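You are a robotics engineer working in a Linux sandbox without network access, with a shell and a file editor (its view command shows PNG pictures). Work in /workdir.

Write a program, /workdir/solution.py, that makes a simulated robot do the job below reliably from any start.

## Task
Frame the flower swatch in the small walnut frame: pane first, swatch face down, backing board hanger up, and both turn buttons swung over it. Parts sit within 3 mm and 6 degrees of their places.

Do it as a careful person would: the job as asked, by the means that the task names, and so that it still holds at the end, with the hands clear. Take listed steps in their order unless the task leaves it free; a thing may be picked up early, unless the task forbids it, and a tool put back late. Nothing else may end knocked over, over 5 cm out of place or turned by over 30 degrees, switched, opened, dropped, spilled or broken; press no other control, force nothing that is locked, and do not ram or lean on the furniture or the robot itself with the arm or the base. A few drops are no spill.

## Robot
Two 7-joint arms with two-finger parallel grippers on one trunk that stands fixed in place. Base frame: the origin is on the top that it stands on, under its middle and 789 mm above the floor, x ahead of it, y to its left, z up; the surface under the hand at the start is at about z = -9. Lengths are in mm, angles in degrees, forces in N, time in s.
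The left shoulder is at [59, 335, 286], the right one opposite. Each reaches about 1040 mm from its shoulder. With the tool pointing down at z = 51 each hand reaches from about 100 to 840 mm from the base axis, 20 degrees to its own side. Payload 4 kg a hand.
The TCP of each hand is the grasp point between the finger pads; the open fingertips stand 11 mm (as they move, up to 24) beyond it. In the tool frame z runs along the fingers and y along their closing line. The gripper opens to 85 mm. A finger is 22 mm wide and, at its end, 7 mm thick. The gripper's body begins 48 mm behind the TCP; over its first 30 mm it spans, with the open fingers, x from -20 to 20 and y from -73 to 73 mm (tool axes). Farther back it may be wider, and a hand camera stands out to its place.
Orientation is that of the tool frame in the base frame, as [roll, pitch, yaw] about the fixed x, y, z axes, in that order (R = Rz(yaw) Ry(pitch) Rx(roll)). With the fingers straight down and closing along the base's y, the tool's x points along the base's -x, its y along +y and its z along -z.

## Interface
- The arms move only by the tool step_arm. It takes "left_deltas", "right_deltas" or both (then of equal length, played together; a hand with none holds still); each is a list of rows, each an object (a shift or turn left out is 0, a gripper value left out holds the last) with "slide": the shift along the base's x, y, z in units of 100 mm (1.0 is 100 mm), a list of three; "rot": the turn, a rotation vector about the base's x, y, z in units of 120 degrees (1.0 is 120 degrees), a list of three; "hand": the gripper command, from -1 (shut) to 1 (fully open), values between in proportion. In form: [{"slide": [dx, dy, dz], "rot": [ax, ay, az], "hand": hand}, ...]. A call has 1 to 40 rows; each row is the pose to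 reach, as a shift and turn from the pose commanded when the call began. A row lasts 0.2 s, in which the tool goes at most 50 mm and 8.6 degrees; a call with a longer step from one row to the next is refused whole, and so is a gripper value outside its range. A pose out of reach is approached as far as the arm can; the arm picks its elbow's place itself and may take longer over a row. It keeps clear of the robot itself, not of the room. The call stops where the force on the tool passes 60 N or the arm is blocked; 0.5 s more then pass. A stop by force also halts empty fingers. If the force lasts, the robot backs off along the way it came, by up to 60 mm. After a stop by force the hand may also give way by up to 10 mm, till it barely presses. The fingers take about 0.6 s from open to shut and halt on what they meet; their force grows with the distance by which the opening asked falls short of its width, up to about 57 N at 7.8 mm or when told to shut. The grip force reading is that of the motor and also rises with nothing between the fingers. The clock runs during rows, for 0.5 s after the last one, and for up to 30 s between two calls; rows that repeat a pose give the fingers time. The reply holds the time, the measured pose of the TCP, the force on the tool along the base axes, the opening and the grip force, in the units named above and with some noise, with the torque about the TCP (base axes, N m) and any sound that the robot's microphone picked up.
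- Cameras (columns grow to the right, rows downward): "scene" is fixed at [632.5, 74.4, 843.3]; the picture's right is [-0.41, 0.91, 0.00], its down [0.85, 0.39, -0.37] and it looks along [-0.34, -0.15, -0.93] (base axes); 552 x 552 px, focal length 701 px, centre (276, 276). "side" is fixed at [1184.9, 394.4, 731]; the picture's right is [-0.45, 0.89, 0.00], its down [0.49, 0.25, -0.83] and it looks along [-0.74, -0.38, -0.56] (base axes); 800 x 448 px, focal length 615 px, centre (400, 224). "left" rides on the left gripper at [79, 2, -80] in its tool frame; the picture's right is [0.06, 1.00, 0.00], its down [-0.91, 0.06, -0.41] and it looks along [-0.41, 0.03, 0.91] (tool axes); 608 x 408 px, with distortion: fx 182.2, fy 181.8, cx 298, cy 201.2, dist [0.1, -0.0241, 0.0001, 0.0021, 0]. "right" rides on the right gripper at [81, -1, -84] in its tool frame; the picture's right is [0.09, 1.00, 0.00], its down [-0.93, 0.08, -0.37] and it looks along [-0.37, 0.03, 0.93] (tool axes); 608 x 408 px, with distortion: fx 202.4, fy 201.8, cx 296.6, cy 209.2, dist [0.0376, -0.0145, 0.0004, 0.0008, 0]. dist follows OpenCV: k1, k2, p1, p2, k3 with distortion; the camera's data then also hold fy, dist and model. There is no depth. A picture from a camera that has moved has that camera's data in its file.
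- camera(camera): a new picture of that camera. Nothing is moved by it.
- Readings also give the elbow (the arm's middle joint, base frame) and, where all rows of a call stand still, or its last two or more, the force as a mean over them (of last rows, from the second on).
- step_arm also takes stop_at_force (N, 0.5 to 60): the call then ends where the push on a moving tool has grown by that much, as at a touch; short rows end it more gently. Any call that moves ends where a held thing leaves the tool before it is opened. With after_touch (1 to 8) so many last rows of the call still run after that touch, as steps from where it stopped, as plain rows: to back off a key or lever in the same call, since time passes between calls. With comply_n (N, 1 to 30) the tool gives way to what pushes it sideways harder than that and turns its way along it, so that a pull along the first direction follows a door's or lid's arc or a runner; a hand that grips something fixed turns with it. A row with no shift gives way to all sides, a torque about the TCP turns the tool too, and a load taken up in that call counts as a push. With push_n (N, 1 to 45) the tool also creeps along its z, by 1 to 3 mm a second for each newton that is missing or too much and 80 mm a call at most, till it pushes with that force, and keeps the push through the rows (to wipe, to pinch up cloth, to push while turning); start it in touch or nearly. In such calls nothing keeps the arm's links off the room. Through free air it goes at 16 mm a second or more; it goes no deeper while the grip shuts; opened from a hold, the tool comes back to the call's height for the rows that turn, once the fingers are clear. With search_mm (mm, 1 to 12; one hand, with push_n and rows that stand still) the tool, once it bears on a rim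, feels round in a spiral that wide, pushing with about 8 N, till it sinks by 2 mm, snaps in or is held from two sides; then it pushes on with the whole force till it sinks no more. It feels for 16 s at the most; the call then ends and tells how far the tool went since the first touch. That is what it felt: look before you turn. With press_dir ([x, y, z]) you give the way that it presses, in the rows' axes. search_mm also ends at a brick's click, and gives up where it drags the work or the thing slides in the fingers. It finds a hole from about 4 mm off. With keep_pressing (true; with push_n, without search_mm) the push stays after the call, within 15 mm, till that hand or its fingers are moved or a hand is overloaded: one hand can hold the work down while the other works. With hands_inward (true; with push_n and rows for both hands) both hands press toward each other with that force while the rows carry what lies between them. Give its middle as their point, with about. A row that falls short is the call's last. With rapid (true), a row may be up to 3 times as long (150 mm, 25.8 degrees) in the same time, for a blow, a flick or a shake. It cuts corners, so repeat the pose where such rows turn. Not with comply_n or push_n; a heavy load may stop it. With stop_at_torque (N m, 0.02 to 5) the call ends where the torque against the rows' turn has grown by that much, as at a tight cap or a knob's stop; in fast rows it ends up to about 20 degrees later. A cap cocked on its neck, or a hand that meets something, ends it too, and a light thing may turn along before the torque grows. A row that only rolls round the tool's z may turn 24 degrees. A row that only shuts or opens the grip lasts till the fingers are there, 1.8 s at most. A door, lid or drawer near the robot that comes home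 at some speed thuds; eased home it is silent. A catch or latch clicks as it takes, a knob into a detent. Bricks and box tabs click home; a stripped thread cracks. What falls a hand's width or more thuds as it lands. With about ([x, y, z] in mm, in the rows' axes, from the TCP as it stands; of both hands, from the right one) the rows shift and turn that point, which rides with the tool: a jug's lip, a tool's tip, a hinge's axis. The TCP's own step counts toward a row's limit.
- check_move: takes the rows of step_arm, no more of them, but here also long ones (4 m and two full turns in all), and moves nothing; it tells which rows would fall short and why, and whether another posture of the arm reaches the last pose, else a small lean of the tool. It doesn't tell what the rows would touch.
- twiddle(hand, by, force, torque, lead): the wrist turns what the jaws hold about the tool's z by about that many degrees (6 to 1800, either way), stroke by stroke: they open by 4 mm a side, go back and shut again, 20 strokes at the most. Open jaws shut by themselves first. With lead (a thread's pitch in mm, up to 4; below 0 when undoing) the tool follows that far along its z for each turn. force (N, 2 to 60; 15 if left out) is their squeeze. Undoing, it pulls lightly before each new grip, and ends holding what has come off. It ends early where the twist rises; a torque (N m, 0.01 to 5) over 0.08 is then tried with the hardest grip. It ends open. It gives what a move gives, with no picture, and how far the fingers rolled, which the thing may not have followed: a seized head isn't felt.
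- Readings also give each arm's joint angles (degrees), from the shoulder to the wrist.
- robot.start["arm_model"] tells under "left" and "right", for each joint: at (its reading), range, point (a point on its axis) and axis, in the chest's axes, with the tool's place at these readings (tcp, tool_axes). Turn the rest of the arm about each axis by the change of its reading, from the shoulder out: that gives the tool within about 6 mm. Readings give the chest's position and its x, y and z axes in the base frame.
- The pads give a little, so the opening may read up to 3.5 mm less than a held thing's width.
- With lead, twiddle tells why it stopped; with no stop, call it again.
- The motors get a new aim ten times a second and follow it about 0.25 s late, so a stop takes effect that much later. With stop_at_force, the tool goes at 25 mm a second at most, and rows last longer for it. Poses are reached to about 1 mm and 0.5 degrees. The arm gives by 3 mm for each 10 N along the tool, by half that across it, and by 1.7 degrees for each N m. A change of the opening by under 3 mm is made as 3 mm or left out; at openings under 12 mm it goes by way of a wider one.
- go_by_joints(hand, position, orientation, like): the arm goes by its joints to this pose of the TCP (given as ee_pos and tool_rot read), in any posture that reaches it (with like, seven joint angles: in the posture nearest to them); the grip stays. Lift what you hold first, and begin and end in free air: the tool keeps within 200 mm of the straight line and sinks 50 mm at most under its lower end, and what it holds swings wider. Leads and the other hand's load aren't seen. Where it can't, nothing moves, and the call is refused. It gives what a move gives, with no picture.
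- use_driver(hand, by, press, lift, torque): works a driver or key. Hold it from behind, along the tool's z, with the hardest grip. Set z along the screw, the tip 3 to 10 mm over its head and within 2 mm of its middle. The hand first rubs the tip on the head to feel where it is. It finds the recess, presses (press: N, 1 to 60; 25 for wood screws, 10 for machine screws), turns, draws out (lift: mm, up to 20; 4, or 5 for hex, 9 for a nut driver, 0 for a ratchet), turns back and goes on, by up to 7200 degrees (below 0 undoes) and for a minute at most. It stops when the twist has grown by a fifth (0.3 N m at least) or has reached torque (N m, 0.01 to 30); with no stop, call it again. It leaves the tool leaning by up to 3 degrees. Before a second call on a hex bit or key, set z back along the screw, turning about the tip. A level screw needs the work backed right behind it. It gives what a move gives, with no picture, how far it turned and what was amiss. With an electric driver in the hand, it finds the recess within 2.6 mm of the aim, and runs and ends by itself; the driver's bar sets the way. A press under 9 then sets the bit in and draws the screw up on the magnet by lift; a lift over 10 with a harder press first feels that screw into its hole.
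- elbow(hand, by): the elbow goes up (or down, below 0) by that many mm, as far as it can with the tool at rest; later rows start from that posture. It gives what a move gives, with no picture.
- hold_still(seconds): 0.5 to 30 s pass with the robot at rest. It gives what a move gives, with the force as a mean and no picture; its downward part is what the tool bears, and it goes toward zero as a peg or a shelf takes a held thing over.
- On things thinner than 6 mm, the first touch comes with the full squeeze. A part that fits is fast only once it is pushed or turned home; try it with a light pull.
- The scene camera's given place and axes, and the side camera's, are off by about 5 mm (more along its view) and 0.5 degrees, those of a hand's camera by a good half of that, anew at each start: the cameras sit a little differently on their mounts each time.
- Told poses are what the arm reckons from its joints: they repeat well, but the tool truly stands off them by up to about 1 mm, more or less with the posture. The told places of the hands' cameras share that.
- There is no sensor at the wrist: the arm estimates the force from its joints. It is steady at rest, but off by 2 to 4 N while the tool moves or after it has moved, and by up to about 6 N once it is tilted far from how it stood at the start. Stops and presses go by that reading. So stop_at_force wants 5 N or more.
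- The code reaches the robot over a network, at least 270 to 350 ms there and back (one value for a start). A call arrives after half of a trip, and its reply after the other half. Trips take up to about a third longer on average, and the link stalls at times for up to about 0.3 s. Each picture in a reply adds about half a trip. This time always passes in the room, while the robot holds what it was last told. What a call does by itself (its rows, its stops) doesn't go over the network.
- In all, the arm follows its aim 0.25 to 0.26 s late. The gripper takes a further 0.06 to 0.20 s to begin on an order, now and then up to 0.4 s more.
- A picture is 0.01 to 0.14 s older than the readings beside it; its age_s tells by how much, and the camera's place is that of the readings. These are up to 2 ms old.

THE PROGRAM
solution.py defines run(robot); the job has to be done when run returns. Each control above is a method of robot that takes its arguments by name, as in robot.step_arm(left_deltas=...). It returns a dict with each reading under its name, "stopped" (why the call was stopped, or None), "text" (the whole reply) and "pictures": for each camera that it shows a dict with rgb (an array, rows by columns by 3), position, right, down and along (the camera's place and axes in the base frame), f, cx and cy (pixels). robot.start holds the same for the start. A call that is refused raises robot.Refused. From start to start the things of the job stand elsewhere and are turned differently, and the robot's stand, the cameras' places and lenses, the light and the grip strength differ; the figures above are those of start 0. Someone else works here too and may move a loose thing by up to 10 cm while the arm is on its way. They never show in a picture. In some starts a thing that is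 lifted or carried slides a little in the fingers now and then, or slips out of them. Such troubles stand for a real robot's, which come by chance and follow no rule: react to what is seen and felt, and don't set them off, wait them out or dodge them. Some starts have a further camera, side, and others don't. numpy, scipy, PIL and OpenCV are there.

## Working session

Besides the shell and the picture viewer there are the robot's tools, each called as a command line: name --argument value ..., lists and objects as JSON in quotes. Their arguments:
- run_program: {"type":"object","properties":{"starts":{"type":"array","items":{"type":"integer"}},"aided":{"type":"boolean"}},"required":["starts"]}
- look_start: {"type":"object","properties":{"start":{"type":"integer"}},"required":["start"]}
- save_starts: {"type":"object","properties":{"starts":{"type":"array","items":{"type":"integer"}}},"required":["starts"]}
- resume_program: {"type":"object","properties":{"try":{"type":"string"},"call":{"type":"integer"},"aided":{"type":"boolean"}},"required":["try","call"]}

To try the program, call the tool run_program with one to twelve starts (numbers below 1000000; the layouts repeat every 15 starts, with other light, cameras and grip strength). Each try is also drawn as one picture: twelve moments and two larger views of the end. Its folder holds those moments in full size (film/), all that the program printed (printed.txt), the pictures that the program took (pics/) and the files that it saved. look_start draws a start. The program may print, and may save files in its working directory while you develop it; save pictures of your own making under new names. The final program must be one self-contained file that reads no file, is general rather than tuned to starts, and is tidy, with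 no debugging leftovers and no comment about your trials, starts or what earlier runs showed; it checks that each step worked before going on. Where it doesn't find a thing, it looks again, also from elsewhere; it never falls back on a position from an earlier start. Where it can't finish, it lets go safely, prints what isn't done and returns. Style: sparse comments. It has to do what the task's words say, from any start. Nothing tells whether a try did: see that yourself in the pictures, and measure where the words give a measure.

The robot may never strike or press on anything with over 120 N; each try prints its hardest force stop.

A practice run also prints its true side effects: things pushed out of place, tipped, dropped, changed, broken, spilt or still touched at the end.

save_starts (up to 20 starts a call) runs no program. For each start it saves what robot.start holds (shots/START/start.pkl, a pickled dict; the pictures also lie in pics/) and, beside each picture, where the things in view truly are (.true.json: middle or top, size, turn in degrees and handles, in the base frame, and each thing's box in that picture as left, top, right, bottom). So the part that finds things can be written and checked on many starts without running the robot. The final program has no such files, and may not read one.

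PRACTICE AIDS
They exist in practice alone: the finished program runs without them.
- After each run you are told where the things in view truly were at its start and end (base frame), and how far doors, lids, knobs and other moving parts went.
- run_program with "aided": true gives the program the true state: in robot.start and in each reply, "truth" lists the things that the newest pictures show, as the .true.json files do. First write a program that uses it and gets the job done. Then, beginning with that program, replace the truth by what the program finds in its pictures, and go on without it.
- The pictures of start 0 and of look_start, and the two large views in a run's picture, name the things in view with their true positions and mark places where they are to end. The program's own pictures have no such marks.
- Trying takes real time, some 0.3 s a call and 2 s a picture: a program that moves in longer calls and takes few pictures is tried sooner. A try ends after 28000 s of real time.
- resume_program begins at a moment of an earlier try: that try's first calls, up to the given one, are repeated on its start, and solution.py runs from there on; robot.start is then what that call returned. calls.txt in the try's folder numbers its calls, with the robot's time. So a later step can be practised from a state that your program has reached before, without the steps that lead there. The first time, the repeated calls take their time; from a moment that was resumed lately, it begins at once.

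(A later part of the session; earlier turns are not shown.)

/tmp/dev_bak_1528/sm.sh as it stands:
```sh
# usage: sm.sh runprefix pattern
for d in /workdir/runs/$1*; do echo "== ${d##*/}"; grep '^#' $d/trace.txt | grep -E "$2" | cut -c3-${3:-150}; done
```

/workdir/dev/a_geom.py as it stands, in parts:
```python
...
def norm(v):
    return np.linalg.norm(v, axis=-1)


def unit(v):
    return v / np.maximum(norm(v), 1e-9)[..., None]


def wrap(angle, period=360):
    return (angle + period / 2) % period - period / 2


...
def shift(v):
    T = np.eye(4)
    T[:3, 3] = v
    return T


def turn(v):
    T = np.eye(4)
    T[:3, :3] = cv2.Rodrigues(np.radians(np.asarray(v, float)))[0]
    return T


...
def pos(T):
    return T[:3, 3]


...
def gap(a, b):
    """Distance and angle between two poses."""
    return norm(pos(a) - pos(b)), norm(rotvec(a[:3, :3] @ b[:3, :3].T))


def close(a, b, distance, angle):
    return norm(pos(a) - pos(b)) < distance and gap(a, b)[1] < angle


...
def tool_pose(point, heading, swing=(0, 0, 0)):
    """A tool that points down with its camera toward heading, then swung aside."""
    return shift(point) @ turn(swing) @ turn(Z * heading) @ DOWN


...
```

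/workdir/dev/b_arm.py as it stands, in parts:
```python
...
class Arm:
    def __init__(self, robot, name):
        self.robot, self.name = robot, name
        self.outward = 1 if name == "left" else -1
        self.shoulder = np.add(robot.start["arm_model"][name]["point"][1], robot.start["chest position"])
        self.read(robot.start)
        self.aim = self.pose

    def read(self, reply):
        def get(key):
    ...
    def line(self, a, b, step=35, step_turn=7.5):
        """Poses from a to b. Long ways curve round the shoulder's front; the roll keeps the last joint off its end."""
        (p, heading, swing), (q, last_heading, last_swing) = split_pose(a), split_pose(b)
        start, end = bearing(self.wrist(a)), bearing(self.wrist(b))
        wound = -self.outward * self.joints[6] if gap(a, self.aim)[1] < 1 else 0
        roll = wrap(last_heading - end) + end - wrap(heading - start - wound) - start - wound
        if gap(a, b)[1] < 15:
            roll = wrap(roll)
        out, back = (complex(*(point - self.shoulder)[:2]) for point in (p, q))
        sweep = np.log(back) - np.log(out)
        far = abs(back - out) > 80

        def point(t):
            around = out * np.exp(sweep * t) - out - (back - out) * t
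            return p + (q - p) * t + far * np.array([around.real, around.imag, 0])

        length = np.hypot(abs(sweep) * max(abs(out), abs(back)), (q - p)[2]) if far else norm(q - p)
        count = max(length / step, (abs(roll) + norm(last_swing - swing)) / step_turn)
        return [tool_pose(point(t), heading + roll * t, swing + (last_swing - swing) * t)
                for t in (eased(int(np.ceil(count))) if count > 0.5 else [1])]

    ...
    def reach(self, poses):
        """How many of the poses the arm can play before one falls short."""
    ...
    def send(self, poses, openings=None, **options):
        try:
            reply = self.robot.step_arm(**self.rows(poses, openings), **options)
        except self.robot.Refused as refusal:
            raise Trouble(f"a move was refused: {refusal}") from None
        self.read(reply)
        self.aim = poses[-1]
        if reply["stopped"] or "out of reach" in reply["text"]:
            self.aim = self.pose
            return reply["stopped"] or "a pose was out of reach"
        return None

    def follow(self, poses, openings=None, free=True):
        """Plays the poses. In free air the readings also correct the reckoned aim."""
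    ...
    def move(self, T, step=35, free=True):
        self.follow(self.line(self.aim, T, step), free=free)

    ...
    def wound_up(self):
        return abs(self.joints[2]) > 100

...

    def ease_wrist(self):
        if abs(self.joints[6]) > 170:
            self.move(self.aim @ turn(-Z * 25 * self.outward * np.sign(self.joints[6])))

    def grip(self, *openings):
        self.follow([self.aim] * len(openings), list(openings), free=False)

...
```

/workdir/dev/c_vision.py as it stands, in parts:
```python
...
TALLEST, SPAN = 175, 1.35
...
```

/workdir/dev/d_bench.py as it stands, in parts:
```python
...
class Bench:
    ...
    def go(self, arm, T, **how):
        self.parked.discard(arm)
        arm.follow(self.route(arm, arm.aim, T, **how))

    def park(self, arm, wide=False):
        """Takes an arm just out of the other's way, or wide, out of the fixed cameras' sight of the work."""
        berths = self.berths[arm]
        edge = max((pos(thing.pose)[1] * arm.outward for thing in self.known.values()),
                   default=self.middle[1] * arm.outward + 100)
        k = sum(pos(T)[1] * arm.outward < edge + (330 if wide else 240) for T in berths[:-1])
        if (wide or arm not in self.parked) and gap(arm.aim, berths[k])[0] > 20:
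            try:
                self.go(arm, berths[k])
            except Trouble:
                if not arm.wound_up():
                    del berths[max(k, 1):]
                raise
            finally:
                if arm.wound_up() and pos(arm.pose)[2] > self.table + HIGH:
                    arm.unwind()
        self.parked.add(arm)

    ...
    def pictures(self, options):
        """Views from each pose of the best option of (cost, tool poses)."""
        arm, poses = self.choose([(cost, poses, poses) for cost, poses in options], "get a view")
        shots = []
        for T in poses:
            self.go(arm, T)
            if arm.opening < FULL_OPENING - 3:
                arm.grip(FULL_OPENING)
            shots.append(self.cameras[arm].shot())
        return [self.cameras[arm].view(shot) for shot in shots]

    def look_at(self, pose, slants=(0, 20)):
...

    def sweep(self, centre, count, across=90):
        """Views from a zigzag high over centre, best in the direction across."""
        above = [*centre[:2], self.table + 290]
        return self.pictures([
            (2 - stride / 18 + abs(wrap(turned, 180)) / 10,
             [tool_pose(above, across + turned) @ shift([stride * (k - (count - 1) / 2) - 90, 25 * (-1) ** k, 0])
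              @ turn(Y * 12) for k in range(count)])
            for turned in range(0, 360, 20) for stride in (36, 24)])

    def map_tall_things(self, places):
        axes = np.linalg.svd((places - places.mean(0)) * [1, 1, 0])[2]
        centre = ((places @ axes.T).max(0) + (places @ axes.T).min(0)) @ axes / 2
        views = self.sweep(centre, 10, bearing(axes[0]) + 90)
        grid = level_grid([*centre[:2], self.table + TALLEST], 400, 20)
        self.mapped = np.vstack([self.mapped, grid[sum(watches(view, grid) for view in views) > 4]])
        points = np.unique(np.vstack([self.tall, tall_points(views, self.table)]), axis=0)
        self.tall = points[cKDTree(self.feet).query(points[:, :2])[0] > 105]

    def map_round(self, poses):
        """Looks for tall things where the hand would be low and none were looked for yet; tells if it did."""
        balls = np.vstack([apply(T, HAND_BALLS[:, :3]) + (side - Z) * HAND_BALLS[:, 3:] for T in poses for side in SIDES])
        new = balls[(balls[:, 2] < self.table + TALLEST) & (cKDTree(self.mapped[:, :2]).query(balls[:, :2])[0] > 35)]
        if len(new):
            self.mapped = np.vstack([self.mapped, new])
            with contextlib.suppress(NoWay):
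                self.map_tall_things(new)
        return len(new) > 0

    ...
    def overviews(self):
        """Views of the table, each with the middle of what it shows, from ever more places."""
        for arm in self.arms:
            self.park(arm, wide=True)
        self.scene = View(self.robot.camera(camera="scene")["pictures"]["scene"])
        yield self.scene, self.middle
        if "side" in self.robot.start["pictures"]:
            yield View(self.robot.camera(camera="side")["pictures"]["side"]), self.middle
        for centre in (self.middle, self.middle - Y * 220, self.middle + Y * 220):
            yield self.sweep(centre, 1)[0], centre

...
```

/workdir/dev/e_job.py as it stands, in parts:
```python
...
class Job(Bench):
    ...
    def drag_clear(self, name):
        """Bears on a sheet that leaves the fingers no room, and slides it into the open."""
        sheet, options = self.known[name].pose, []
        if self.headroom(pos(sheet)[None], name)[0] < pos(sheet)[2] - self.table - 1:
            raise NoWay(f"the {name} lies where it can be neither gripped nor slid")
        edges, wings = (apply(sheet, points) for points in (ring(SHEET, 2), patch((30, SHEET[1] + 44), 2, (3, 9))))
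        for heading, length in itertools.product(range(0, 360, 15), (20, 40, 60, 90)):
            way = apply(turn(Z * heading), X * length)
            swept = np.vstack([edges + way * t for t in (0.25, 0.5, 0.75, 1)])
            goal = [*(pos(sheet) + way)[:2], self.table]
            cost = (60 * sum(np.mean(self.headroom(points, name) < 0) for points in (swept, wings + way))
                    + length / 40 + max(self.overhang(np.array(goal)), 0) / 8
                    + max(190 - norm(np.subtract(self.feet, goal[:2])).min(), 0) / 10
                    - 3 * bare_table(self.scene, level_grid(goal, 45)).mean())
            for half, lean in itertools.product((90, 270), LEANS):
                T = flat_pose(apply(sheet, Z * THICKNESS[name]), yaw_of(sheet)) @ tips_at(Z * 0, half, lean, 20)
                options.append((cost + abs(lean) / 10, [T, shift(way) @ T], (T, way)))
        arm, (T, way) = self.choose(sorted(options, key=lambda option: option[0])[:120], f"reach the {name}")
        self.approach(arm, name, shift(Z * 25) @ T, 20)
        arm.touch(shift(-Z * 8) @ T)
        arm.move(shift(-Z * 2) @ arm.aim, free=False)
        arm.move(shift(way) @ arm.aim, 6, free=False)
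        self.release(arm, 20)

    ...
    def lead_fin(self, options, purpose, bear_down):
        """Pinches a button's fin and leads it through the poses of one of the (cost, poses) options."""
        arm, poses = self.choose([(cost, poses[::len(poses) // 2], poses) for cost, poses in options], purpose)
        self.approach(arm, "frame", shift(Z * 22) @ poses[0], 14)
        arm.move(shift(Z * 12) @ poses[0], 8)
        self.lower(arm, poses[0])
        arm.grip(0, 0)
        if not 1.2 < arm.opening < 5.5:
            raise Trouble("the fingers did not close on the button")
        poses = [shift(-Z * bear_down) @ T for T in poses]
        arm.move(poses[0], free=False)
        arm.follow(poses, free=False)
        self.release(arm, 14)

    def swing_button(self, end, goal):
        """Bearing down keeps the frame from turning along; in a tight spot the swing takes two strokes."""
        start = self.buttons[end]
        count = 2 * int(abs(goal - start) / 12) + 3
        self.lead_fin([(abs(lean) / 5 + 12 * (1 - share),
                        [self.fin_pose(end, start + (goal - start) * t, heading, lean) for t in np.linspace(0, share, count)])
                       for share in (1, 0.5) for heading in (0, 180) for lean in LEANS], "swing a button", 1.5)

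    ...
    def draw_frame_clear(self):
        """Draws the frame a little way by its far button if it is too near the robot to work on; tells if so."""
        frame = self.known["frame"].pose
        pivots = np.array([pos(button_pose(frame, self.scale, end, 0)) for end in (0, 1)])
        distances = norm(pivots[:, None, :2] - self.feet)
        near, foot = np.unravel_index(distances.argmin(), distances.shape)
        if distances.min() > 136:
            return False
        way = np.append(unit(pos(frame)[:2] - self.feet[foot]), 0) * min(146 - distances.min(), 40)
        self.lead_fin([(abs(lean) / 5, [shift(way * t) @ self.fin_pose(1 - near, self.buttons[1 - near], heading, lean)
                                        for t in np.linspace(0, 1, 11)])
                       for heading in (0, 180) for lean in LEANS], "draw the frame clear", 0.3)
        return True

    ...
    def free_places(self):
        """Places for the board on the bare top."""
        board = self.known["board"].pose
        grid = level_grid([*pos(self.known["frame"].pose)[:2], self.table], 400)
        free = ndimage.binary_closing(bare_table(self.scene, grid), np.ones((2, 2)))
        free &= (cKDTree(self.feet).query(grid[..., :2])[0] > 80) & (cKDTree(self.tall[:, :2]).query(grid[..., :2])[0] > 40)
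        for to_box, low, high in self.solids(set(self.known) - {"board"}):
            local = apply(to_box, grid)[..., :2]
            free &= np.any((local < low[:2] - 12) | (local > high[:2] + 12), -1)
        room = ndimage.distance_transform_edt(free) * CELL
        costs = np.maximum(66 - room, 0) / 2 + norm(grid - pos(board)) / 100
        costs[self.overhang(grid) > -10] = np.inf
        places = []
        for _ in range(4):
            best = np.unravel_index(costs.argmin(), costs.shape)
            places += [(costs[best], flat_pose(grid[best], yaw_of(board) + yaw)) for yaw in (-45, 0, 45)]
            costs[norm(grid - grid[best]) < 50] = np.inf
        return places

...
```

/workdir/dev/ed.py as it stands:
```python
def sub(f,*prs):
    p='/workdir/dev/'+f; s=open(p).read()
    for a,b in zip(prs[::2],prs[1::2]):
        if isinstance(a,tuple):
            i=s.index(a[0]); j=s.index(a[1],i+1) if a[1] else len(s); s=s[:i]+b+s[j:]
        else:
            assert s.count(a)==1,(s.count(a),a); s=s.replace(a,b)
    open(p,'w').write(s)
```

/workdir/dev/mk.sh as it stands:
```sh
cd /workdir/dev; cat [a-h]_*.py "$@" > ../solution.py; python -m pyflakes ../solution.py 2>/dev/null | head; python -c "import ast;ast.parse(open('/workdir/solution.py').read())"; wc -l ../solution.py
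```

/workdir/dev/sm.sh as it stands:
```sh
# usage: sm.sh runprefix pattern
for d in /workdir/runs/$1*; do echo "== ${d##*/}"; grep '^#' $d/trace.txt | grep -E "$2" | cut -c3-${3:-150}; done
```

run_program --starts '[149,164,179,194,162,163]' --aided true

```text
start 149: the program ran to its end; ended at 1091 s after 469 calls; force stops 0; side effects: none; picture: runs/031_start149/film.png
truly, at the start (base frame, mm): small walnut frame middle [204.0, -288.0, 0.0], turned -18.0 degrees; acrylic pane middle [362.0, -455.0, 9.0], turned 104.0 degrees; flower swatch middle [172.0, -457.0, 10.0], turned 92.0 degrees; backing board middle [234.0, -207.0, 14.0], turned 27.0 degrees; pen pot middle [431.0, -66.0, 42.0], turned 136.0 degrees; sponge middle [404.0, 142.0, 9.0]; small canvas middle [250.0, -67.0, 1.0], turned -1.0 degrees; teal dotted cotton middle [294.0, -104.0, -7.0], its own corners [[155.0, -241.0, -7.0], [426.0, -242.0, -7.0], [429.0, 29.0, -7.0], [159.0, 31.0, -7.0]], 100% lying open; ribbed rest middle [266.0, -453.0, 1.0], turned 2.0 degrees; glue bottle middle [406.0, -299.0, 80.0], turned 126.0 degrees; right turn button middle [255.0, -294.0, 10.0], turned to 0.0 degrees (shut 90.0, open 0.0); left turn button middle [154.0, -282.0, 10.0], turned to 0.0 degrees (shut 90.0, open 0.0)
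truly, at the end (base frame, mm): small walnut frame middle [232.0, -282.0, 0.0], turned -12.0 degrees; acrylic pane middle [232.0, -282.0, -2.0], turned -12.0 degrees; flower swatch middle [231.0, -282.0, 0.0], turned -12.0 degrees; backing board middle [232.0, -281.0, 8.0], turned -12.0 degrees; sponge middle [404.0, 142.0, 9.0]; ribbed rest middle [268.0, -453.0, 1.0], turned 3.0 degrees
truly, parts that move: right turn button turns from 90 (shut) to 0 (open) degrees: 0 at the start, 0 to 89.2 on the way, 89.2 at the end; left turn button turns from 90 (shut) to 0 (open) degrees: 0 at the start, 0 to 89.6 on the way, 89.6 at the end
Trying again: stopped in row 13 (right hand): the held thing left the tool; the commanded pose is now the meas
Trying again: stopped in row 11 (right hand): the held thing left the tool; the commanded pose is now the meas
Trying again: stopped in row 15 (right hand): the held thing left the tool; the commanded pose is now the meas
Trying again: a pose was out of reach
Trying again: a pose was out of reach
Trying again: a pose was out of reach
The swatch is framed.

start 164: the program ran to its end; ended at 839 s after 372 calls; force stops 0; side effects: none; picture: runs/031_start164/film.png
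truly, at the start (base frame, mm): small walnut frame middle [205.0, -288.0, 0.0], turned -18.0 degrees; acrylic pane middle [362.0, -455.0, 9.0], turned 104.0 degrees; flower swatch middle [172.0, -457.0, 10.0], turned 92.0 degrees; backing board middle [234.0, -207.0, 14.0], turned 27.0 degrees; pen pot middle [431.0, -66.0, 42.0], turned 136.0 degrees; teal dotted cotton middle [294.0, -104.0, -7.0], its own corners [[155.0, -241.0, -7.0], [426.0, -242.0, -7.0], [429.0, 29.0, -7.0], [159.0, 31.0, -7.0]], 100% lying open; glue bottle middle [406.0, -299.0, 80.0], turned 126.0 degrees; small canvas middle [250.0, -67.0, 1.0], turned -1.0 degrees; sponge middle [404.0, 142.0, 9.0]; ribbed rest middle [266.0, -453.0, 1.0], turned 2.0 degrees; right turn button middle [255.0, -294.0, 10.0], turned to 0.0 degrees (shut 90.0, open 0.0); left turn button middle [154.0, -282.0, 10.0], turned to 0.0 degrees (shut 90.0, open 0.0)
truly, at the end (base frame, mm): small walnut frame middle [234.0, -286.0, 0.0], turned -13.0 degrees; acrylic pane middle [234.0, -286.0, -2.0], turned -13.0 degrees; flower swatch middle [234.0, -287.0, 0.0], turned -13.0 degrees; backing board middle [234.0, -287.0, 8.0], turned -13.0 degrees; sponge middle [404.0, 142.0, 9.0]; ribbed rest middle [261.0, -454.0, 1.0], turned 2.0 degrees
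truly, parts that move: right turn button turns from 90 (shut) to 0 (open) degrees: 0 at the start, 0 to 89.3 on the way, 89.3 at the end; left turn button turns from 90 (shut) to 0 (open) degrees: 0 at the start, 0 to 88.3 on the way, 88.3 at the end
Trying again: a pose was out of reach
Trying again: a pose was out of reach
The swatch is framed.

start 179: the program ran to its end; ended at 815 s after 379 calls; force stops 0; side effects: none; picture: runs/031_start179/film.png
truly, at the start (base frame, mm): small walnut frame middle [204.0, -288.0, 0.0], turned -18.0 degrees; acrylic pane middle [362.0, -455.0, 9.0], turned 104.0 degrees; flower swatch middle [172.0, -457.0, 10.0], turned 92.0 degrees; backing board middle [234.0, -207.0, 14.0], turned 27.0 degrees; pen pot middle [431.0, -66.0, 42.0], turned 136.0 degrees; teal dotted cotton middle [294.0, -104.0, -7.0], its own corners [[155.0, -241.0, -7.0], [426.0, -242.0, -7.0], [429.0, 29.0, -7.0], [159.0, 31.0, -7.0]], 100% lying open; small canvas middle [250.0, -67.0, 1.0], turned -1.0 degrees; sponge middle [404.0, 142.0, 9.0]; glue bottle middle [406.0, -299.0, 80.0], turned 126.0 degrees; right turn button middle [255.0, -294.0, 10.0], turned to 0.0 degrees (shut 90.0, open 0.0); ribbed rest middle [266.0, -453.0, 1.0], turned 2.0 degrees; left turn button middle [154.0, -282.0, 10.0], turned to 0.0 degrees (shut 90.0, open 0.0)
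truly, at the end (base frame, mm): small walnut frame middle [236.0, -281.0, 0.0], turned -14.0 degrees; acrylic pane middle [237.0, -281.0, -2.0], turned -14.0 degrees; flower swatch middle [236.0, -281.0, 0.0], turned 167.0 degrees; backing board middle [236.0, -281.0, 8.0], turned -13.0 degrees; sponge middle [404.0, 142.0, 9.0]; ribbed rest middle [261.0, -453.0, 1.0], turned 2.0 degrees
truly, parts that move: right turn button turns from 90 (shut) to 0 (open) degrees: 0 at the start, 0 to 88.9 on the way, 88.7 at the end; left turn button turns from 90 (shut) to 0 (open) degrees: 0 at the start, 0 to 89.7 on the way, 89.7 at the end
The swatch is framed.

start 194: the program ran to its end; ended at 186 s after 116 calls; force stops 0; side effects: none; picture: runs/031_start194/film.png
truly, at the start (base frame, mm): small walnut frame middle [205.0, -288.0, 0.0], turned -18.0 degrees; acrylic pane middle [362.0, -455.0, 9.0], turned 104.0 degrees; flower swatch middle [172.0, -457.0, 10.0], turned 92.0 degrees; backing board middle [234.0, -207.0, 14.0], turned 27.0 degrees; glue bottle middle [406.0, -299.0, 80.0], turned 126.0 degrees; pen pot middle [431.0, -66.0, 42.0], turned 136.0 degrees; ribbed rest middle [266.0, -453.0, 1.0], turned 2.0 degrees; sponge middle [404.0, 142.0, 9.0]; right turn button middle [255.0, -294.0, 10.0], turned to 0.0 degrees (shut 90.0, open 0.0); teal dotted cotton middle [294.0, -104.0, -7.0], its own corners [[156.0, -241.0, -7.0], [426.0, -242.0, -7.0], [429.0, 29.0, -7.0], [159.0, 31.0, -7.0]], 100% lying open; small canvas middle [250.0, -67.0, 1.0], turned -1.0 degrees; left turn button middle [154.0, -282.0, 10.0], turned to 0.0 degrees (shut 90.0, open 0.0)
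truly, at the end (base frame, mm): small walnut frame middle [205.0, -288.0, 0.0], turned -18.0 degrees; acrylic pane middle [362.0, -455.0, 9.0], turned 104.0 degrees; flower swatch middle [172.0, -457.0, 10.0], turned 92.0 degrees; backing board middle [234.0, -207.0, 14.0], turned 27.0 degrees; left turn button middle [154.0, -282.0, 10.0], turned to 0.0 degrees (shut 90.0, open 0.0); right turn button middle [255.0, -294.0, 10.0], turned to 0.0 degrees (shut 90.0, open 0.0); small canvas middle [250.0, -67.0, 1.0], turned -1.0 degrees; ribbed rest middle [266.0, -453.0, 1.0], turned 2.0 degrees; teal dotted cotton middle [294.0, -104.0, -7.0], its own corners [[156.0, -241.0, -7.0], [426.0, -242.0, -7.0], [429.0, 29.0, -7.0], [159.0, 31.0, -7.0]], 100% lying open
truly, parts that move: right turn button turns from 90 (shut) to 0 (open) degrees: 0 at the start, 0 to 0 on the way, 0 at the end; left turn button turns from 90 (shut) to 0 (open) degrees: 0 at the start, 0 to 0 on the way, 0 at the end
Trying again: a pose was out of reach
Trying again: a pose was out of reach
Trying again: a pose was out of reach
Trying again: a pose was out of reach
Trying again: a pose was out of reach
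Trying again: a pose was out of reach
Trying again: a pose was out of reach
Trying again: a pose was out of reach
Trying again: a pose was out of reach
Trying again: a pose was out of reach
Trying again: a pose was out of reach
Trying again: a pose was out of reach
Trying again: a pose was out of reach
Trying again: a pose was out of reach
Trying again: a pose was out of reach
Trying again: a pose was out of reach
Trying again: a pose was out of reach
Trying again: a pose was out of reach
Trying again: a pose was out of reach
Trying again: a pose was out of reach
Not done: seating the pane, seating the swatch, seating the board, swinging both buttons over the board

start 162: the program ran to its end; ended at 557 s after 250 calls; force stops 0; side effects: none; picture: runs/031_start162/film.png
truly, at the start (base frame, mm): small walnut frame middle [357.0, -200.0, -3.0], turned 12.0 degrees; acrylic pane middle [420.0, -307.0, 8.0], turned -88.0 degrees; flower swatch middle [231.0, -334.0, 9.0], turned 98.0 degrees; backing board middle [294.0, -170.0, 11.0], turned 93.0 degrees; small canvas middle [260.0, 18.0, -1.0], turned 14.0 degrees; right turn button middle [407.0, -179.0, 8.0], turned to 0.0 degrees (shut 90.0, open 0.0); teal dotted cotton middle [260.0, 19.0, -10.0], its own corners [[158.0, -146.0, -10.0], [421.0, -84.0, -10.0], [360.0, 180.0, -10.0], [97.0, 118.0, -9.0]], 100% lying open; left turn button middle [307.0, -221.0, 8.0], turned to -0.0 degrees (shut 90.0, open 0.0); ribbed rest middle [325.0, -322.0, -1.0], turned 8.0 degrees; sponge middle [298.0, 302.0, 6.0]
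truly, at the end (base frame, mm): small walnut frame middle [358.0, -202.0, -3.0], turned 13.0 degrees; acrylic pane middle [358.0, -202.0, -5.0], turned 12.0 degrees; flower swatch middle [358.0, -203.0, -2.0], turned 13.0 degrees; backing board middle [357.0, -203.0, 6.0], turned 12.0 degrees; sponge middle [298.0, 302.0, 6.0]; ribbed rest middle [325.0, -321.0, -1.0], turned 8.0 degrees
truly, parts that move: right turn button turns from 90 (shut) to 0 (open) degrees: 0 at the start, 0 to 89.2 on the way, 89.1 at the end; left turn button turns from 90 (shut) to 0 (open) degrees: -0 at the start, -0 to 89.7 on the way, 89.6 at the end
The swatch is framed.

start 163: the program ran to its end; ended at 530 s after 252 calls; force stops 0; side effects: none; picture: runs/031_start163/film.png
truly, at the start (base frame, mm): small walnut frame middle [308.0, -204.0, 5.0], turned -22.0 degrees; acrylic pane middle [362.0, -340.0, 15.0], turned -111.0 degrees; flower swatch middle [189.0, -321.0, 15.0], turned 84.0 degrees; backing board middle [312.0, -285.0, 20.0], turned -38.0 degrees; small canvas middle [283.0, 20.0, 6.0], turned 6.0 degrees; teal dotted cotton middle [284.0, 20.0, -1.0], its own corners [[161.0, -130.0, -1.0], [430.0, -103.0, -1.0], [405.0, 167.0, -1.0], [136.0, 140.0, -1.0]], 100% lying open; right turn button middle [357.0, -213.0, 15.0], turned to 0.0 degrees (shut 90.0, open 0.0); left turn button middle [258.0, -194.0, 15.0], turned to 0.0 degrees (shut 90.0, open 0.0); sponge middle [392.0, 222.0, 15.0]; ribbed rest middle [276.0, -331.0, 6.0], turned -6.0 degrees
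truly, at the end (base frame, mm): small walnut frame middle [307.0, -206.0, 5.0], turned -20.0 degrees; acrylic pane middle [307.0, -206.0, 3.0], turned -21.0 degrees; flower swatch middle [306.0, -206.0, 5.0], turned -19.0 degrees; backing board middle [307.0, -206.0, 13.0], turned -19.0 degrees; sponge middle [392.0, 222.0, 15.0]; ribbed rest middle [271.0, -329.0, 6.0], turned -6.0 degrees; right turn button middle [345.0, -220.0, 15.0], turned to 89.1 degrees (shut 90.0, open 0.0); small canvas middle [283.0, 20.0, 6.0], turned 6.0 degrees
truly, parts that move: right turn button turns from 90 (shut) to 0 (open) degrees: 0 at the start, 0 to 89.1 on the way, 89.1 at the end; left turn button turns from 90 (shut) to 0 (open) degrees: 0 at the start, 0 to 89.2 on the way, 89.2 at the end
The swatch is framed.
```

```bash
cd /workdir/dev && cat > oor.sh <<'E'
for d in /workdir/runs/$1*; do echo "== ${d##*/}"; grep -h -B${2:-0} -E 'out of reach,|REFUSED|unwind' $d/trace.txt | grep -v '~' | sed -E 's/\(1 is at the shoulder\)//; s/out of reach, approached as far as the arm can//; s/F \[[^]]*\]//; s/row [0-9, ]+\(/(/' | cut -c1-210 | head -${3:-8}; done
E
sh oor.sh 031_start194 6 14; sh oor.sh 031_start149 3 14;  sh oor.sh 031_start164 3 12; sh sm.sh 031 'map_' | tr '\n' ' ' | sed 's/map_tall_things//g'
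```

```text
== 031_start194
   map_tall_things r 7 t 44.5 [229.3, -310.8, 289.9]  o 85.3 0.0 [ 110   24  130  120  -10   85 -138]
   pic 9 right /map_tall_things
   map_tall_things r 7 t 47.2 [219.2, -365.5, 290.1]  o 85.3 0.1 [ 108   20  137  121   -5   82 -131]
   pic 10 right /map_tall_things
# 10 map_tall_things 228 5 [ 242.4 -359.4   12. ]
   find:frame r 26 t 71.4 [93.0, -704.1, 286.1]  o 85.3 0.0 [ 66 -12 148  99   7  71  56]
# unwind right [65.5, -11.9, 148.0, 99.2, 6.8, 71.1, 55.7] [-81.7, 10.9, 3.9, 98.4, -0.5, 71.1, 60.7]
--
   check_move l 15 left hand would fall short: (row 2: the arm would meet the other arm; short by 50.0 mm and 24.0 degrees; another posture of the arm reaches the last 
   check_move l 8 left hand would fall short: (row 1: the arm would meet the other arm; short by 56.0 mm and 4.0 degrees; another posture of the arm reaches the last pose)
   check_move l 9 left hand would fall short: (row 2: the arm would meet the other arm; short by 77.0 mm and 17.0 degrees; no clear posture reaches the last pose from here; it does with the t
   check_move l 11 left hand would fall short: (row 1: the arm would meet the other arm; short by 27.0 mm and 13.0 degrees; another posture of the arm reaches the last pose)
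   check_move l 12 left hand would fall short: (row 1: the arm would meet the other arm; short by 53.0 mm and 7.0 degrees; another posture of the arm reaches the last pose)
   check_move l 8 left hand would fall short: (row 1: the arm would meet the other arm; short by 55.0 mm and 12.0 degrees; another posture of the arm reaches the last pose)
== 031_start149
   find:frame l 12 t 939.5 [251.9, -227.0, 93.4]  o 29.2 0.1 [73 49  4 72 -4 59 -9]
   find:frame l 2 t 941.3 [251.8, -226.9, 93.2]  o 85.0 0.0 [73 49  4 72 -4 59 -9]
   pic 103 left /find:frame
   find:frame l 9 t 944.2 [176.6, -270.2, 93.7]  o 85.0 0.1 [ 81  52   4  65  -4  64 -17] left hand : (row 7: the arm would meet the robot's body; short by 4.0 mm and 0.0 degrees)
--
   swing_button l 2 t 1004.5 [284.6, -280.4, 33.7]  o 2.7 63.1 [  83   64   35   57  -34   68 -129]
   swing_button l 18 t 1008.5 [271.9, -283.7, 34.0]  o 2.7 63.3 [  96   84   91   58  -85   94 -175] left hand : (row 13: joint 7 at its end ; short by 1.0 mm and 7.0 degrees)
--
   find:frame l 14 t 1068.7 [251.1, -225.6, 93.6]  o 14.0 0.0 [75 49  8 72 -7 60 -8]
   find:frame l 2 t 1070.7 [251.0, -225.6, 93.2]  o 85.0 0.0 [75 49  8 72 -7 60 -8]
   pic 113 left /find:frame
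   find:frame l 9 t 1073.6 [178.0, -271.3, 93.1]  o 85.0 0.0 [ 83  52   8  65  -7  64 -16] left hand : (row 7: the arm would meet the robot's body; short by 4.0 mm and 0.0 degrees)
== 031_start164
   pic 62 right find:swatch/map_tall_things
# 62 map_tall_things 405 43 [ 117.3 -524.3   98.5]
   find:swatch r 25 t 486.0 [93.8, -703.7, 285.5]  o 85.1 0.1 [ 58 -13 139 100   9  71  53]
# unwind right [58.1, -12.6, 138.6, 99.8, 8.9, 70.8, 53.2] [-80.8, 10.9, 4.9, 98.6, -0.8, 70.9, 60.8]
--
   swing_button l 2 t 719.7 [285.6, -282.3, 33.8]  o 2.9 52.2 [  83   65   35   56  -34   68 -131]
   swing_button l 18 t 723.5 [272.8, -285.8, 34.0]  o 2.9 52.4 [  96   83   89   57  -84   93 -175] left hand : (row 13: joint 7 at its end ; short by 1.0 mm and 7.0 degrees)
--
   find:frame l 13 t 786.2 [252.8, -228.0, 93.0]  o 14.1 0.2 [ 46  63 -59  70  53  74 -45]
   find:frame l 2 t 788.0 [252.8, -228.0, 93.2]  o 85.1 0.1 [ 46  63 -59  70  53  74 -45]
   pic 91 left /find:frame
   find:frame l 9 t 791.0 [179.5, -273.9, 93.8]  o 85.1 0.2 [ 57  65 -58  63  52  77 -49] left hand : (row 7: the arm would meet the robot's body; short by 4.0 mm and 0.0 degrees)
== 031_start149 10  198 5 [ 251.7 -365.7   12. ] 24  230 32 [  36.8 -194.5   59.5] 34  349 2 [ 389.  -150.2   88.7] 61  401 75 [ 141.3 -525.6   88.7] 73  493 1 [ 511.4 -445.9  146.9] == 031_start162 10  0 5 [ 316.6 -262.4   12. ] 31  0 3 [ 433.3 -404.8  101.1] 52  20 4 [  73.1 -237.3  101.8] == 031_start163 10  0 5 [ 289.  -298.7   12. ] 24  19 1 [  62.5 -167.   113.7] 48  19 10 [ 377.2 -415.9  120.4] == 031_start164 10  205 5 [ 254.2 -371.9   12. ] 24  297 28 [  39.5 -188.8   65.9] 34  405 1 [ 400.  -147.1  123.2] 62  405 43 [ 117.3 -524.3   98.5] 74  485 1 [ 511.9 -444.6  148.1] == 031_start179 10  226 5 [ 252.6 -373.3   12. ] 24  304 41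 [  55.5 -190.1   55. ] 51  304 38 [ 114.2 -520.3   98.9] 63  444 1 [ 511.4 -446.   148. ] == 031_start194 10  228 5 [ 242.4 -359.4   12. ] 24  294 9 [  -3.9 -204.6  107.5] 
```

```bash
cd /workdir/dev && awk '/^# 24 map/{f=1} f' ../runs/031_start194/trace.txt | head -8 | cut -c1-330; grep -B8 '^# 24 map' ../runs/031_start194/trace.txt | cut -c1-200; grep -B42 'swing_button l 18' ../runs/031_start164/trace.txt | grep -v '~' | sed -E 's/row [0-9, ]+\(/(/; s/\(1 is at the shoulder\)//; s/hand would fall short//; s/; another.*//' | cut -c1-150 | uniq | tail -36
```

```text
# 24 map_tall_things 294 9 [  -3.9 -204.6  107.5]
   check_move l 8 left hand would fall short: row 1, 2, 3, 4, 5, 6, 7, 8 (row 1: the arm would meet the other arm; short by 55.0 mm and 4.0 degrees; another posture of the arm reaches the last pose)
   check_move l 11 left hand would fall short: row 1, 2, 3, 4, 5, 6, 7, 8, 9, 10, 11 (row 1: the arm would meet the other arm; short by 27.0 mm and 13.0 degrees; another posture of the arm reaches the last pose)
   check_move l 8 left hand would fall short: row 1, 2, 3, 4, 5, 6, 7, 8 (row 1: the arm would meet the other arm; short by 55.0 mm and 2.0 degrees; another posture of the arm reaches the last pose)
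   check_move l 8 left hand would fall short: row 1, 2, 3, 4, 5, 6, 7, 8 (row 1: the arm would meet the other arm; short by 55.0 mm and 12.0 degrees; another posture of the arm reaches the last pose)
   check_move l 8 left hand would fall short: row 1, 2, 3, 4, 5, 6, 7, 8 (row 1: the arm would meet the other arm; short by 54.0 mm and 6.0 degrees; no clear posture reaches the last pose from here; it does with the to
   check_move l 11 left hand would fall short: row 1, 2, 3, 4, 5, 6, 7, 8, 9, 10, 11 (row 1: the arm would meet the other arm; short by 13.0 mm and 6.0 degrees; another posture of the arm reaches the last pose)
   check_move l 15 left hand would fall short: row 2, 3, 4, 5, 6, 7, 8, 9, 10, 11, 12, 13, 14, 15 (row 2: the arm would meet the other arm; short by 50.0 mm and 24.0 degrees; another posture of the arm reaches the last 
   map_tall_things l 7 t 123.6 [15.5, -148.3, 282.8] F [-0.2, 0.1, -0.8] o 85.3 0.0 [ 80  20 -14  89  -4  63  45]
   pic 21 left take:board/map_tall_things
   map_tall_things l 7 t 126.3 [33.8, -200.9, 282.8] F [-1.1, -0.1, -2.4] o 85.3 0.1 [ 79  26 -13  78  -3  67  46]
   pic 22 left take:board/map_tall_things
   map_tall_things l 7 t 129.0 [-18.8, -182.0, 282.8] F [0.6, 0.0, -0.3] o 85.3 0.0 [ 84  24 -14  82  -2  65  40]
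   pic 23 left take:board/map_tall_things
   map_tall_things l 7 t 131.7 [-1.4, -235.0, 282.6] F [0.1, 0.3, -0.6] o 85.3 0.2 [ 85  31 -12  71  -2  70  42]
   pic 24 left take:board/map_tall_things
# 24 map_tall_things 294 9 [  -3.9 -204.6  107.5]
# 86 find:board sup0.96 s0.921 err[0.5 0.  1.1] yaw0.3 tilt1.8/0 REL [-0.4  0.2  1.1] 0.1 1.8
   check_move l 24 every row is in reach
   approach:frame l 2 t 706.0 [177.6, -271.4, 93.2] F [1.2, 2.5, 0.9] o 14.3 0.1 [ 81  52   5  65  -4  63 -16]
   approach:frame l 24 t 711.7 [284.8, -281.6, 55.6] F [-0.2, 2.1, -0.5] o 14.3 0.0 [  82   63   34   55  -32   70 -132]
   pic 87 left swing_button/approach:frame
# 87 approach:frame left
   swing_button l 5 t 714.1 [284.7, -281.7, 45.9] F [0.1, 1.8, -0.1] o 14.3 0.1 [  82   63   34   56  -32   69 -131]
   swing_button l 8 t 716.6 [285.4, -281.9, 33.8] F [-0.6, 1.8, 0.9] o 14.3 0.1 [  83   65   35   56  -34   68 -130]
   swing_button l 3 t 718.5 [285.3, -281.8, 33.9] F [-0.8, 2.0, 1.1] o 2.9 52.8 [  83   65   35   56  -34   68 -130]
   swing_button l 2 t 719.7 [285.6, -282.3, 33.8] F [-0.7, 2.9, 2.7] o 2.9 52.2 [  83   65   35   56  -34   68 -131]
   swing_button l 18 t 723.5 [272.8, -285.8, 34.0] F [-0.4, 2.5, 2.6] o 2.9 52.4 [  96   83   89   57  -84   93 -175] left hand out of reach, approach
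# !!!! 87 Trying again: a pose was out of reach
   back_off l 2 t 725.1 [272.5, -285.7, 32.8] F [-0.2, 0.7, 0.1] o 14.7 0.1 [  96   83   89   57  -84   93 -175]
   back_off l 5 t 727.7 [273.9, -285.5, 62.0] F [-0.7, 1.1, 0.2] o 14.7 0.0 [  96   82   93   56  -85   97 -175]
   back_off l 40 t 737.3 [273.1, -285.5, 62.3] F [-1.8, 1.0, -0.8] o 14.7 0.1 [ 96  79  86  56 -79  93 113]
   back_off l 15 t 742.2 [273.1, -285.5, 62.5] F [0.1, 0.9, -0.8] o 14.7 0.1 [ 69  60  -5  54   5  66 175]
# 87 back_off
   check_move l 10 every row is in reach
   find:frame l 31 t 749.7 [253.2, -227.1, 94.0] F [1.3, 2.1, -0.7] o 14.7 0.0 [ 88  52  35  72 -30  64   8]
   find:frame l 2 t 751.6 [253.2, -227.2, 94.1] F [1.2, 2.2, -0.7] o 85.1 0.1 [ 88  52  35  72 -30  64   8]
   pic 88 left /find:frame
   find:frame l 9 t 754.8 [177.5, -271.5, 93.4] F [0.3, 1.2, 0.0] o 85.1 0.1 [ 94  55  34  66 -30  68  -2]
   pic 89 left /find:frame
# 89 find:frame sup0.79 s0.928 err[ 0.1  0.5 -0.1] yaw-0.1 tilt0.0/0 [ 5. 62.] [59.8, 0.0]
# 89 find:board sup0.91 s0.920 err[0.2 0.5 1.4] yaw-0.1 tilt1.6/0 REL [-0.1  0.2  1.4] 0.0 1.6
   check_move l 9 left : (row 2: the arm would meet the robot's body; short by 38.0 mm and 24.0 degrees
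   check_move l 9 every row is in reach
   approach:frame l 2 t 758.7 [177.6, -271.4, 93.4] F [0.5, 1.4, -0.2] o 13.6 0.2 [ 94  55  34  66 -29  68  -1]
   approach:frame l 13 t 762.2 [184.7, -278.6, 58.3] F [-1.3, 0.8, -0.3] o 13.6 0.0 [ 86  49  18  84 -32  38  46]
   pic 90 left swing_button/approach:frame
# 90 approach:frame left
   swing_button l 5 t 764.6 [183.9, -279.2, 48.1] F [0.5, 1.7, 1.5] o 13.6 0.1 [ 85  50  17  84 -32  37  46]
   swing_button l 8 t 767.1 [185.0, -278.8, 36.4] F [-1.6, 1.4, 2.4] o 13.6 0.1 [ 85  51  16  85 -32  36  47]
   swing_button l 3 t 768.9 [184.9, -278.9, 36.4] F [-1.5, 1.4, 2.3] o 2.9 52.2 [ 85  51  16  85 -32  36  47]
   swing_button l 2 t 770.2 [184.9, -279.2, 36.2] F [-0.4, 1.2, 5.4] o 2.9 52.2 [ 85  51  16  85 -32  36  47]
   swing_button l 18 t 778.6 [192.4, -274.5, 36.7] F [-0.4, 0.9, 3.2] o 2.9 51.7 [  64   62  -43   74   61   64 -105]
```

```bash
cd /workdir/dev && python - <<'E'
from ed import sub
sub('b_arm.py','if gap(a, b)[1] < 15:','if gap(a, b)[1] < 30:',
('    def ease_wrist','    def grip('),
'''    def get_free(self, other):
        """Eases the last joint off its end and edges away from the rest of the robot."""
        if abs(self.joints[6]) > 170:
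            self.move(self.aim @ turn(-Z * 25 * self.outward * np.sign(self.joints[6])))
        away = unit((pos(self.pose) - other.shoulder) * [1, 1, 0])
        for way in (unit(away + X), away, X, Z):
            path = self.line(self.aim, shift(way * 30) @ self.aim)
            if self.reach(path) == len(path):
                return self.follow(path)

''',
'''        self.aim = poses[-1]
        if reply["stopped"] or "out of reach" in reply["text"]:
''','''        self.aim, self.cornered = poses[-1], "out of reach" in reply["text"]
        if reply["stopped"] or self.cornered:
''',
'''        self.aim = self.pose

    def read''','''        self.aim, self.cornered = self.pose, False

    def read''')
sub('d_bench.py',
'''                if not arm.wound_up():
''','''                if gap(arm.pose, berths[k])[0] < 250 and not arm.wound_up():
''',
'''            self.go(arm, T)
            if arm.opening''','''            try:
                self.go(arm, T)
            except Trouble:
                if not (arm.cornered and close(arm.pose, T, 15, 10)):
                    raise
            if arm.opening''',
('    def sweep','    def map_tall_things'),
'''    def sweep(self, centre, count, across=90):
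        """Views from a zigzag high over centre, best in the direction across and well away from the robot."""
        above, options = [max(centre[0], 200), centre[1], self.table + 290], []
        for turned, stride in itertools.product(range(0, 360, 20), (36, 24)):
            poses = [tool_pose(above, across + turned) @ shift([stride * (k - (count - 1) / 2) - 90, 25 * (-1) ** k, 0])
                     @ turn(Y * 12) for k in range(count)]
            cramped = max(200 - self.from_feet(np.array(poses)[:, :3, 3]).min(), 0)
            options.append((2 - stride / 18 + abs(wrap(turned, 180)) / 20 + cramped / 8, poses))
        return self.pictures(options)

    def from_feet(self, points):
        return cKDTree(self.feet).query(np.asarray(points)[..., :2])[0]

''',
'points[cKDTree(self.feet).query(points[:, :2])[0] > 105]','points[self.from_feet(points) > 105]',
'''        new = balls[(balls[:, 2] < self.table + TALLEST) & (cKDTree(self.mapped[:, :2]).query(balls[:, :2])[0] > 35)]
''','''        low = balls[(balls[:, 2] < self.table + TALLEST) & (balls[:, 0] > 100) & (self.from_feet(balls) > 120)]
        new = low[cKDTree(self.mapped[:, :2]).query(low[:, :2])[0] > 35]
''')
sub('e_job.py',
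'max(190 - norm(np.subtract(self.feet, goal[:2])).min(), 0)','max(190 - self.from_feet(goal), 0)',
'(cKDTree(self.feet).query(grid[..., :2])[0] > 80)','(self.from_feet(grid) > 80)',
'poses[::len(poses) // 2]','poses[::len(poses) // 4]',
'count = 2 * int(abs(goal - start) / 12) + 3','count = 4 * int(abs(goal - start) / 24) + 5',
'np.linspace(0, 1, 11)])','np.linspace(0, 1, 13)])',
'''        for arm in self.arms:
            with contextlib.suppress(Trouble):
                arm.ease_wrist()
''','''        for arm, other in itertools.permutations(self.arms):
            with contextlib.suppress(Trouble):
                if arm.cornered:
                    arm.get_free(other)
''')
E
sh mk.sh y_spy.py
```

```text
1690 ../solution.py
```

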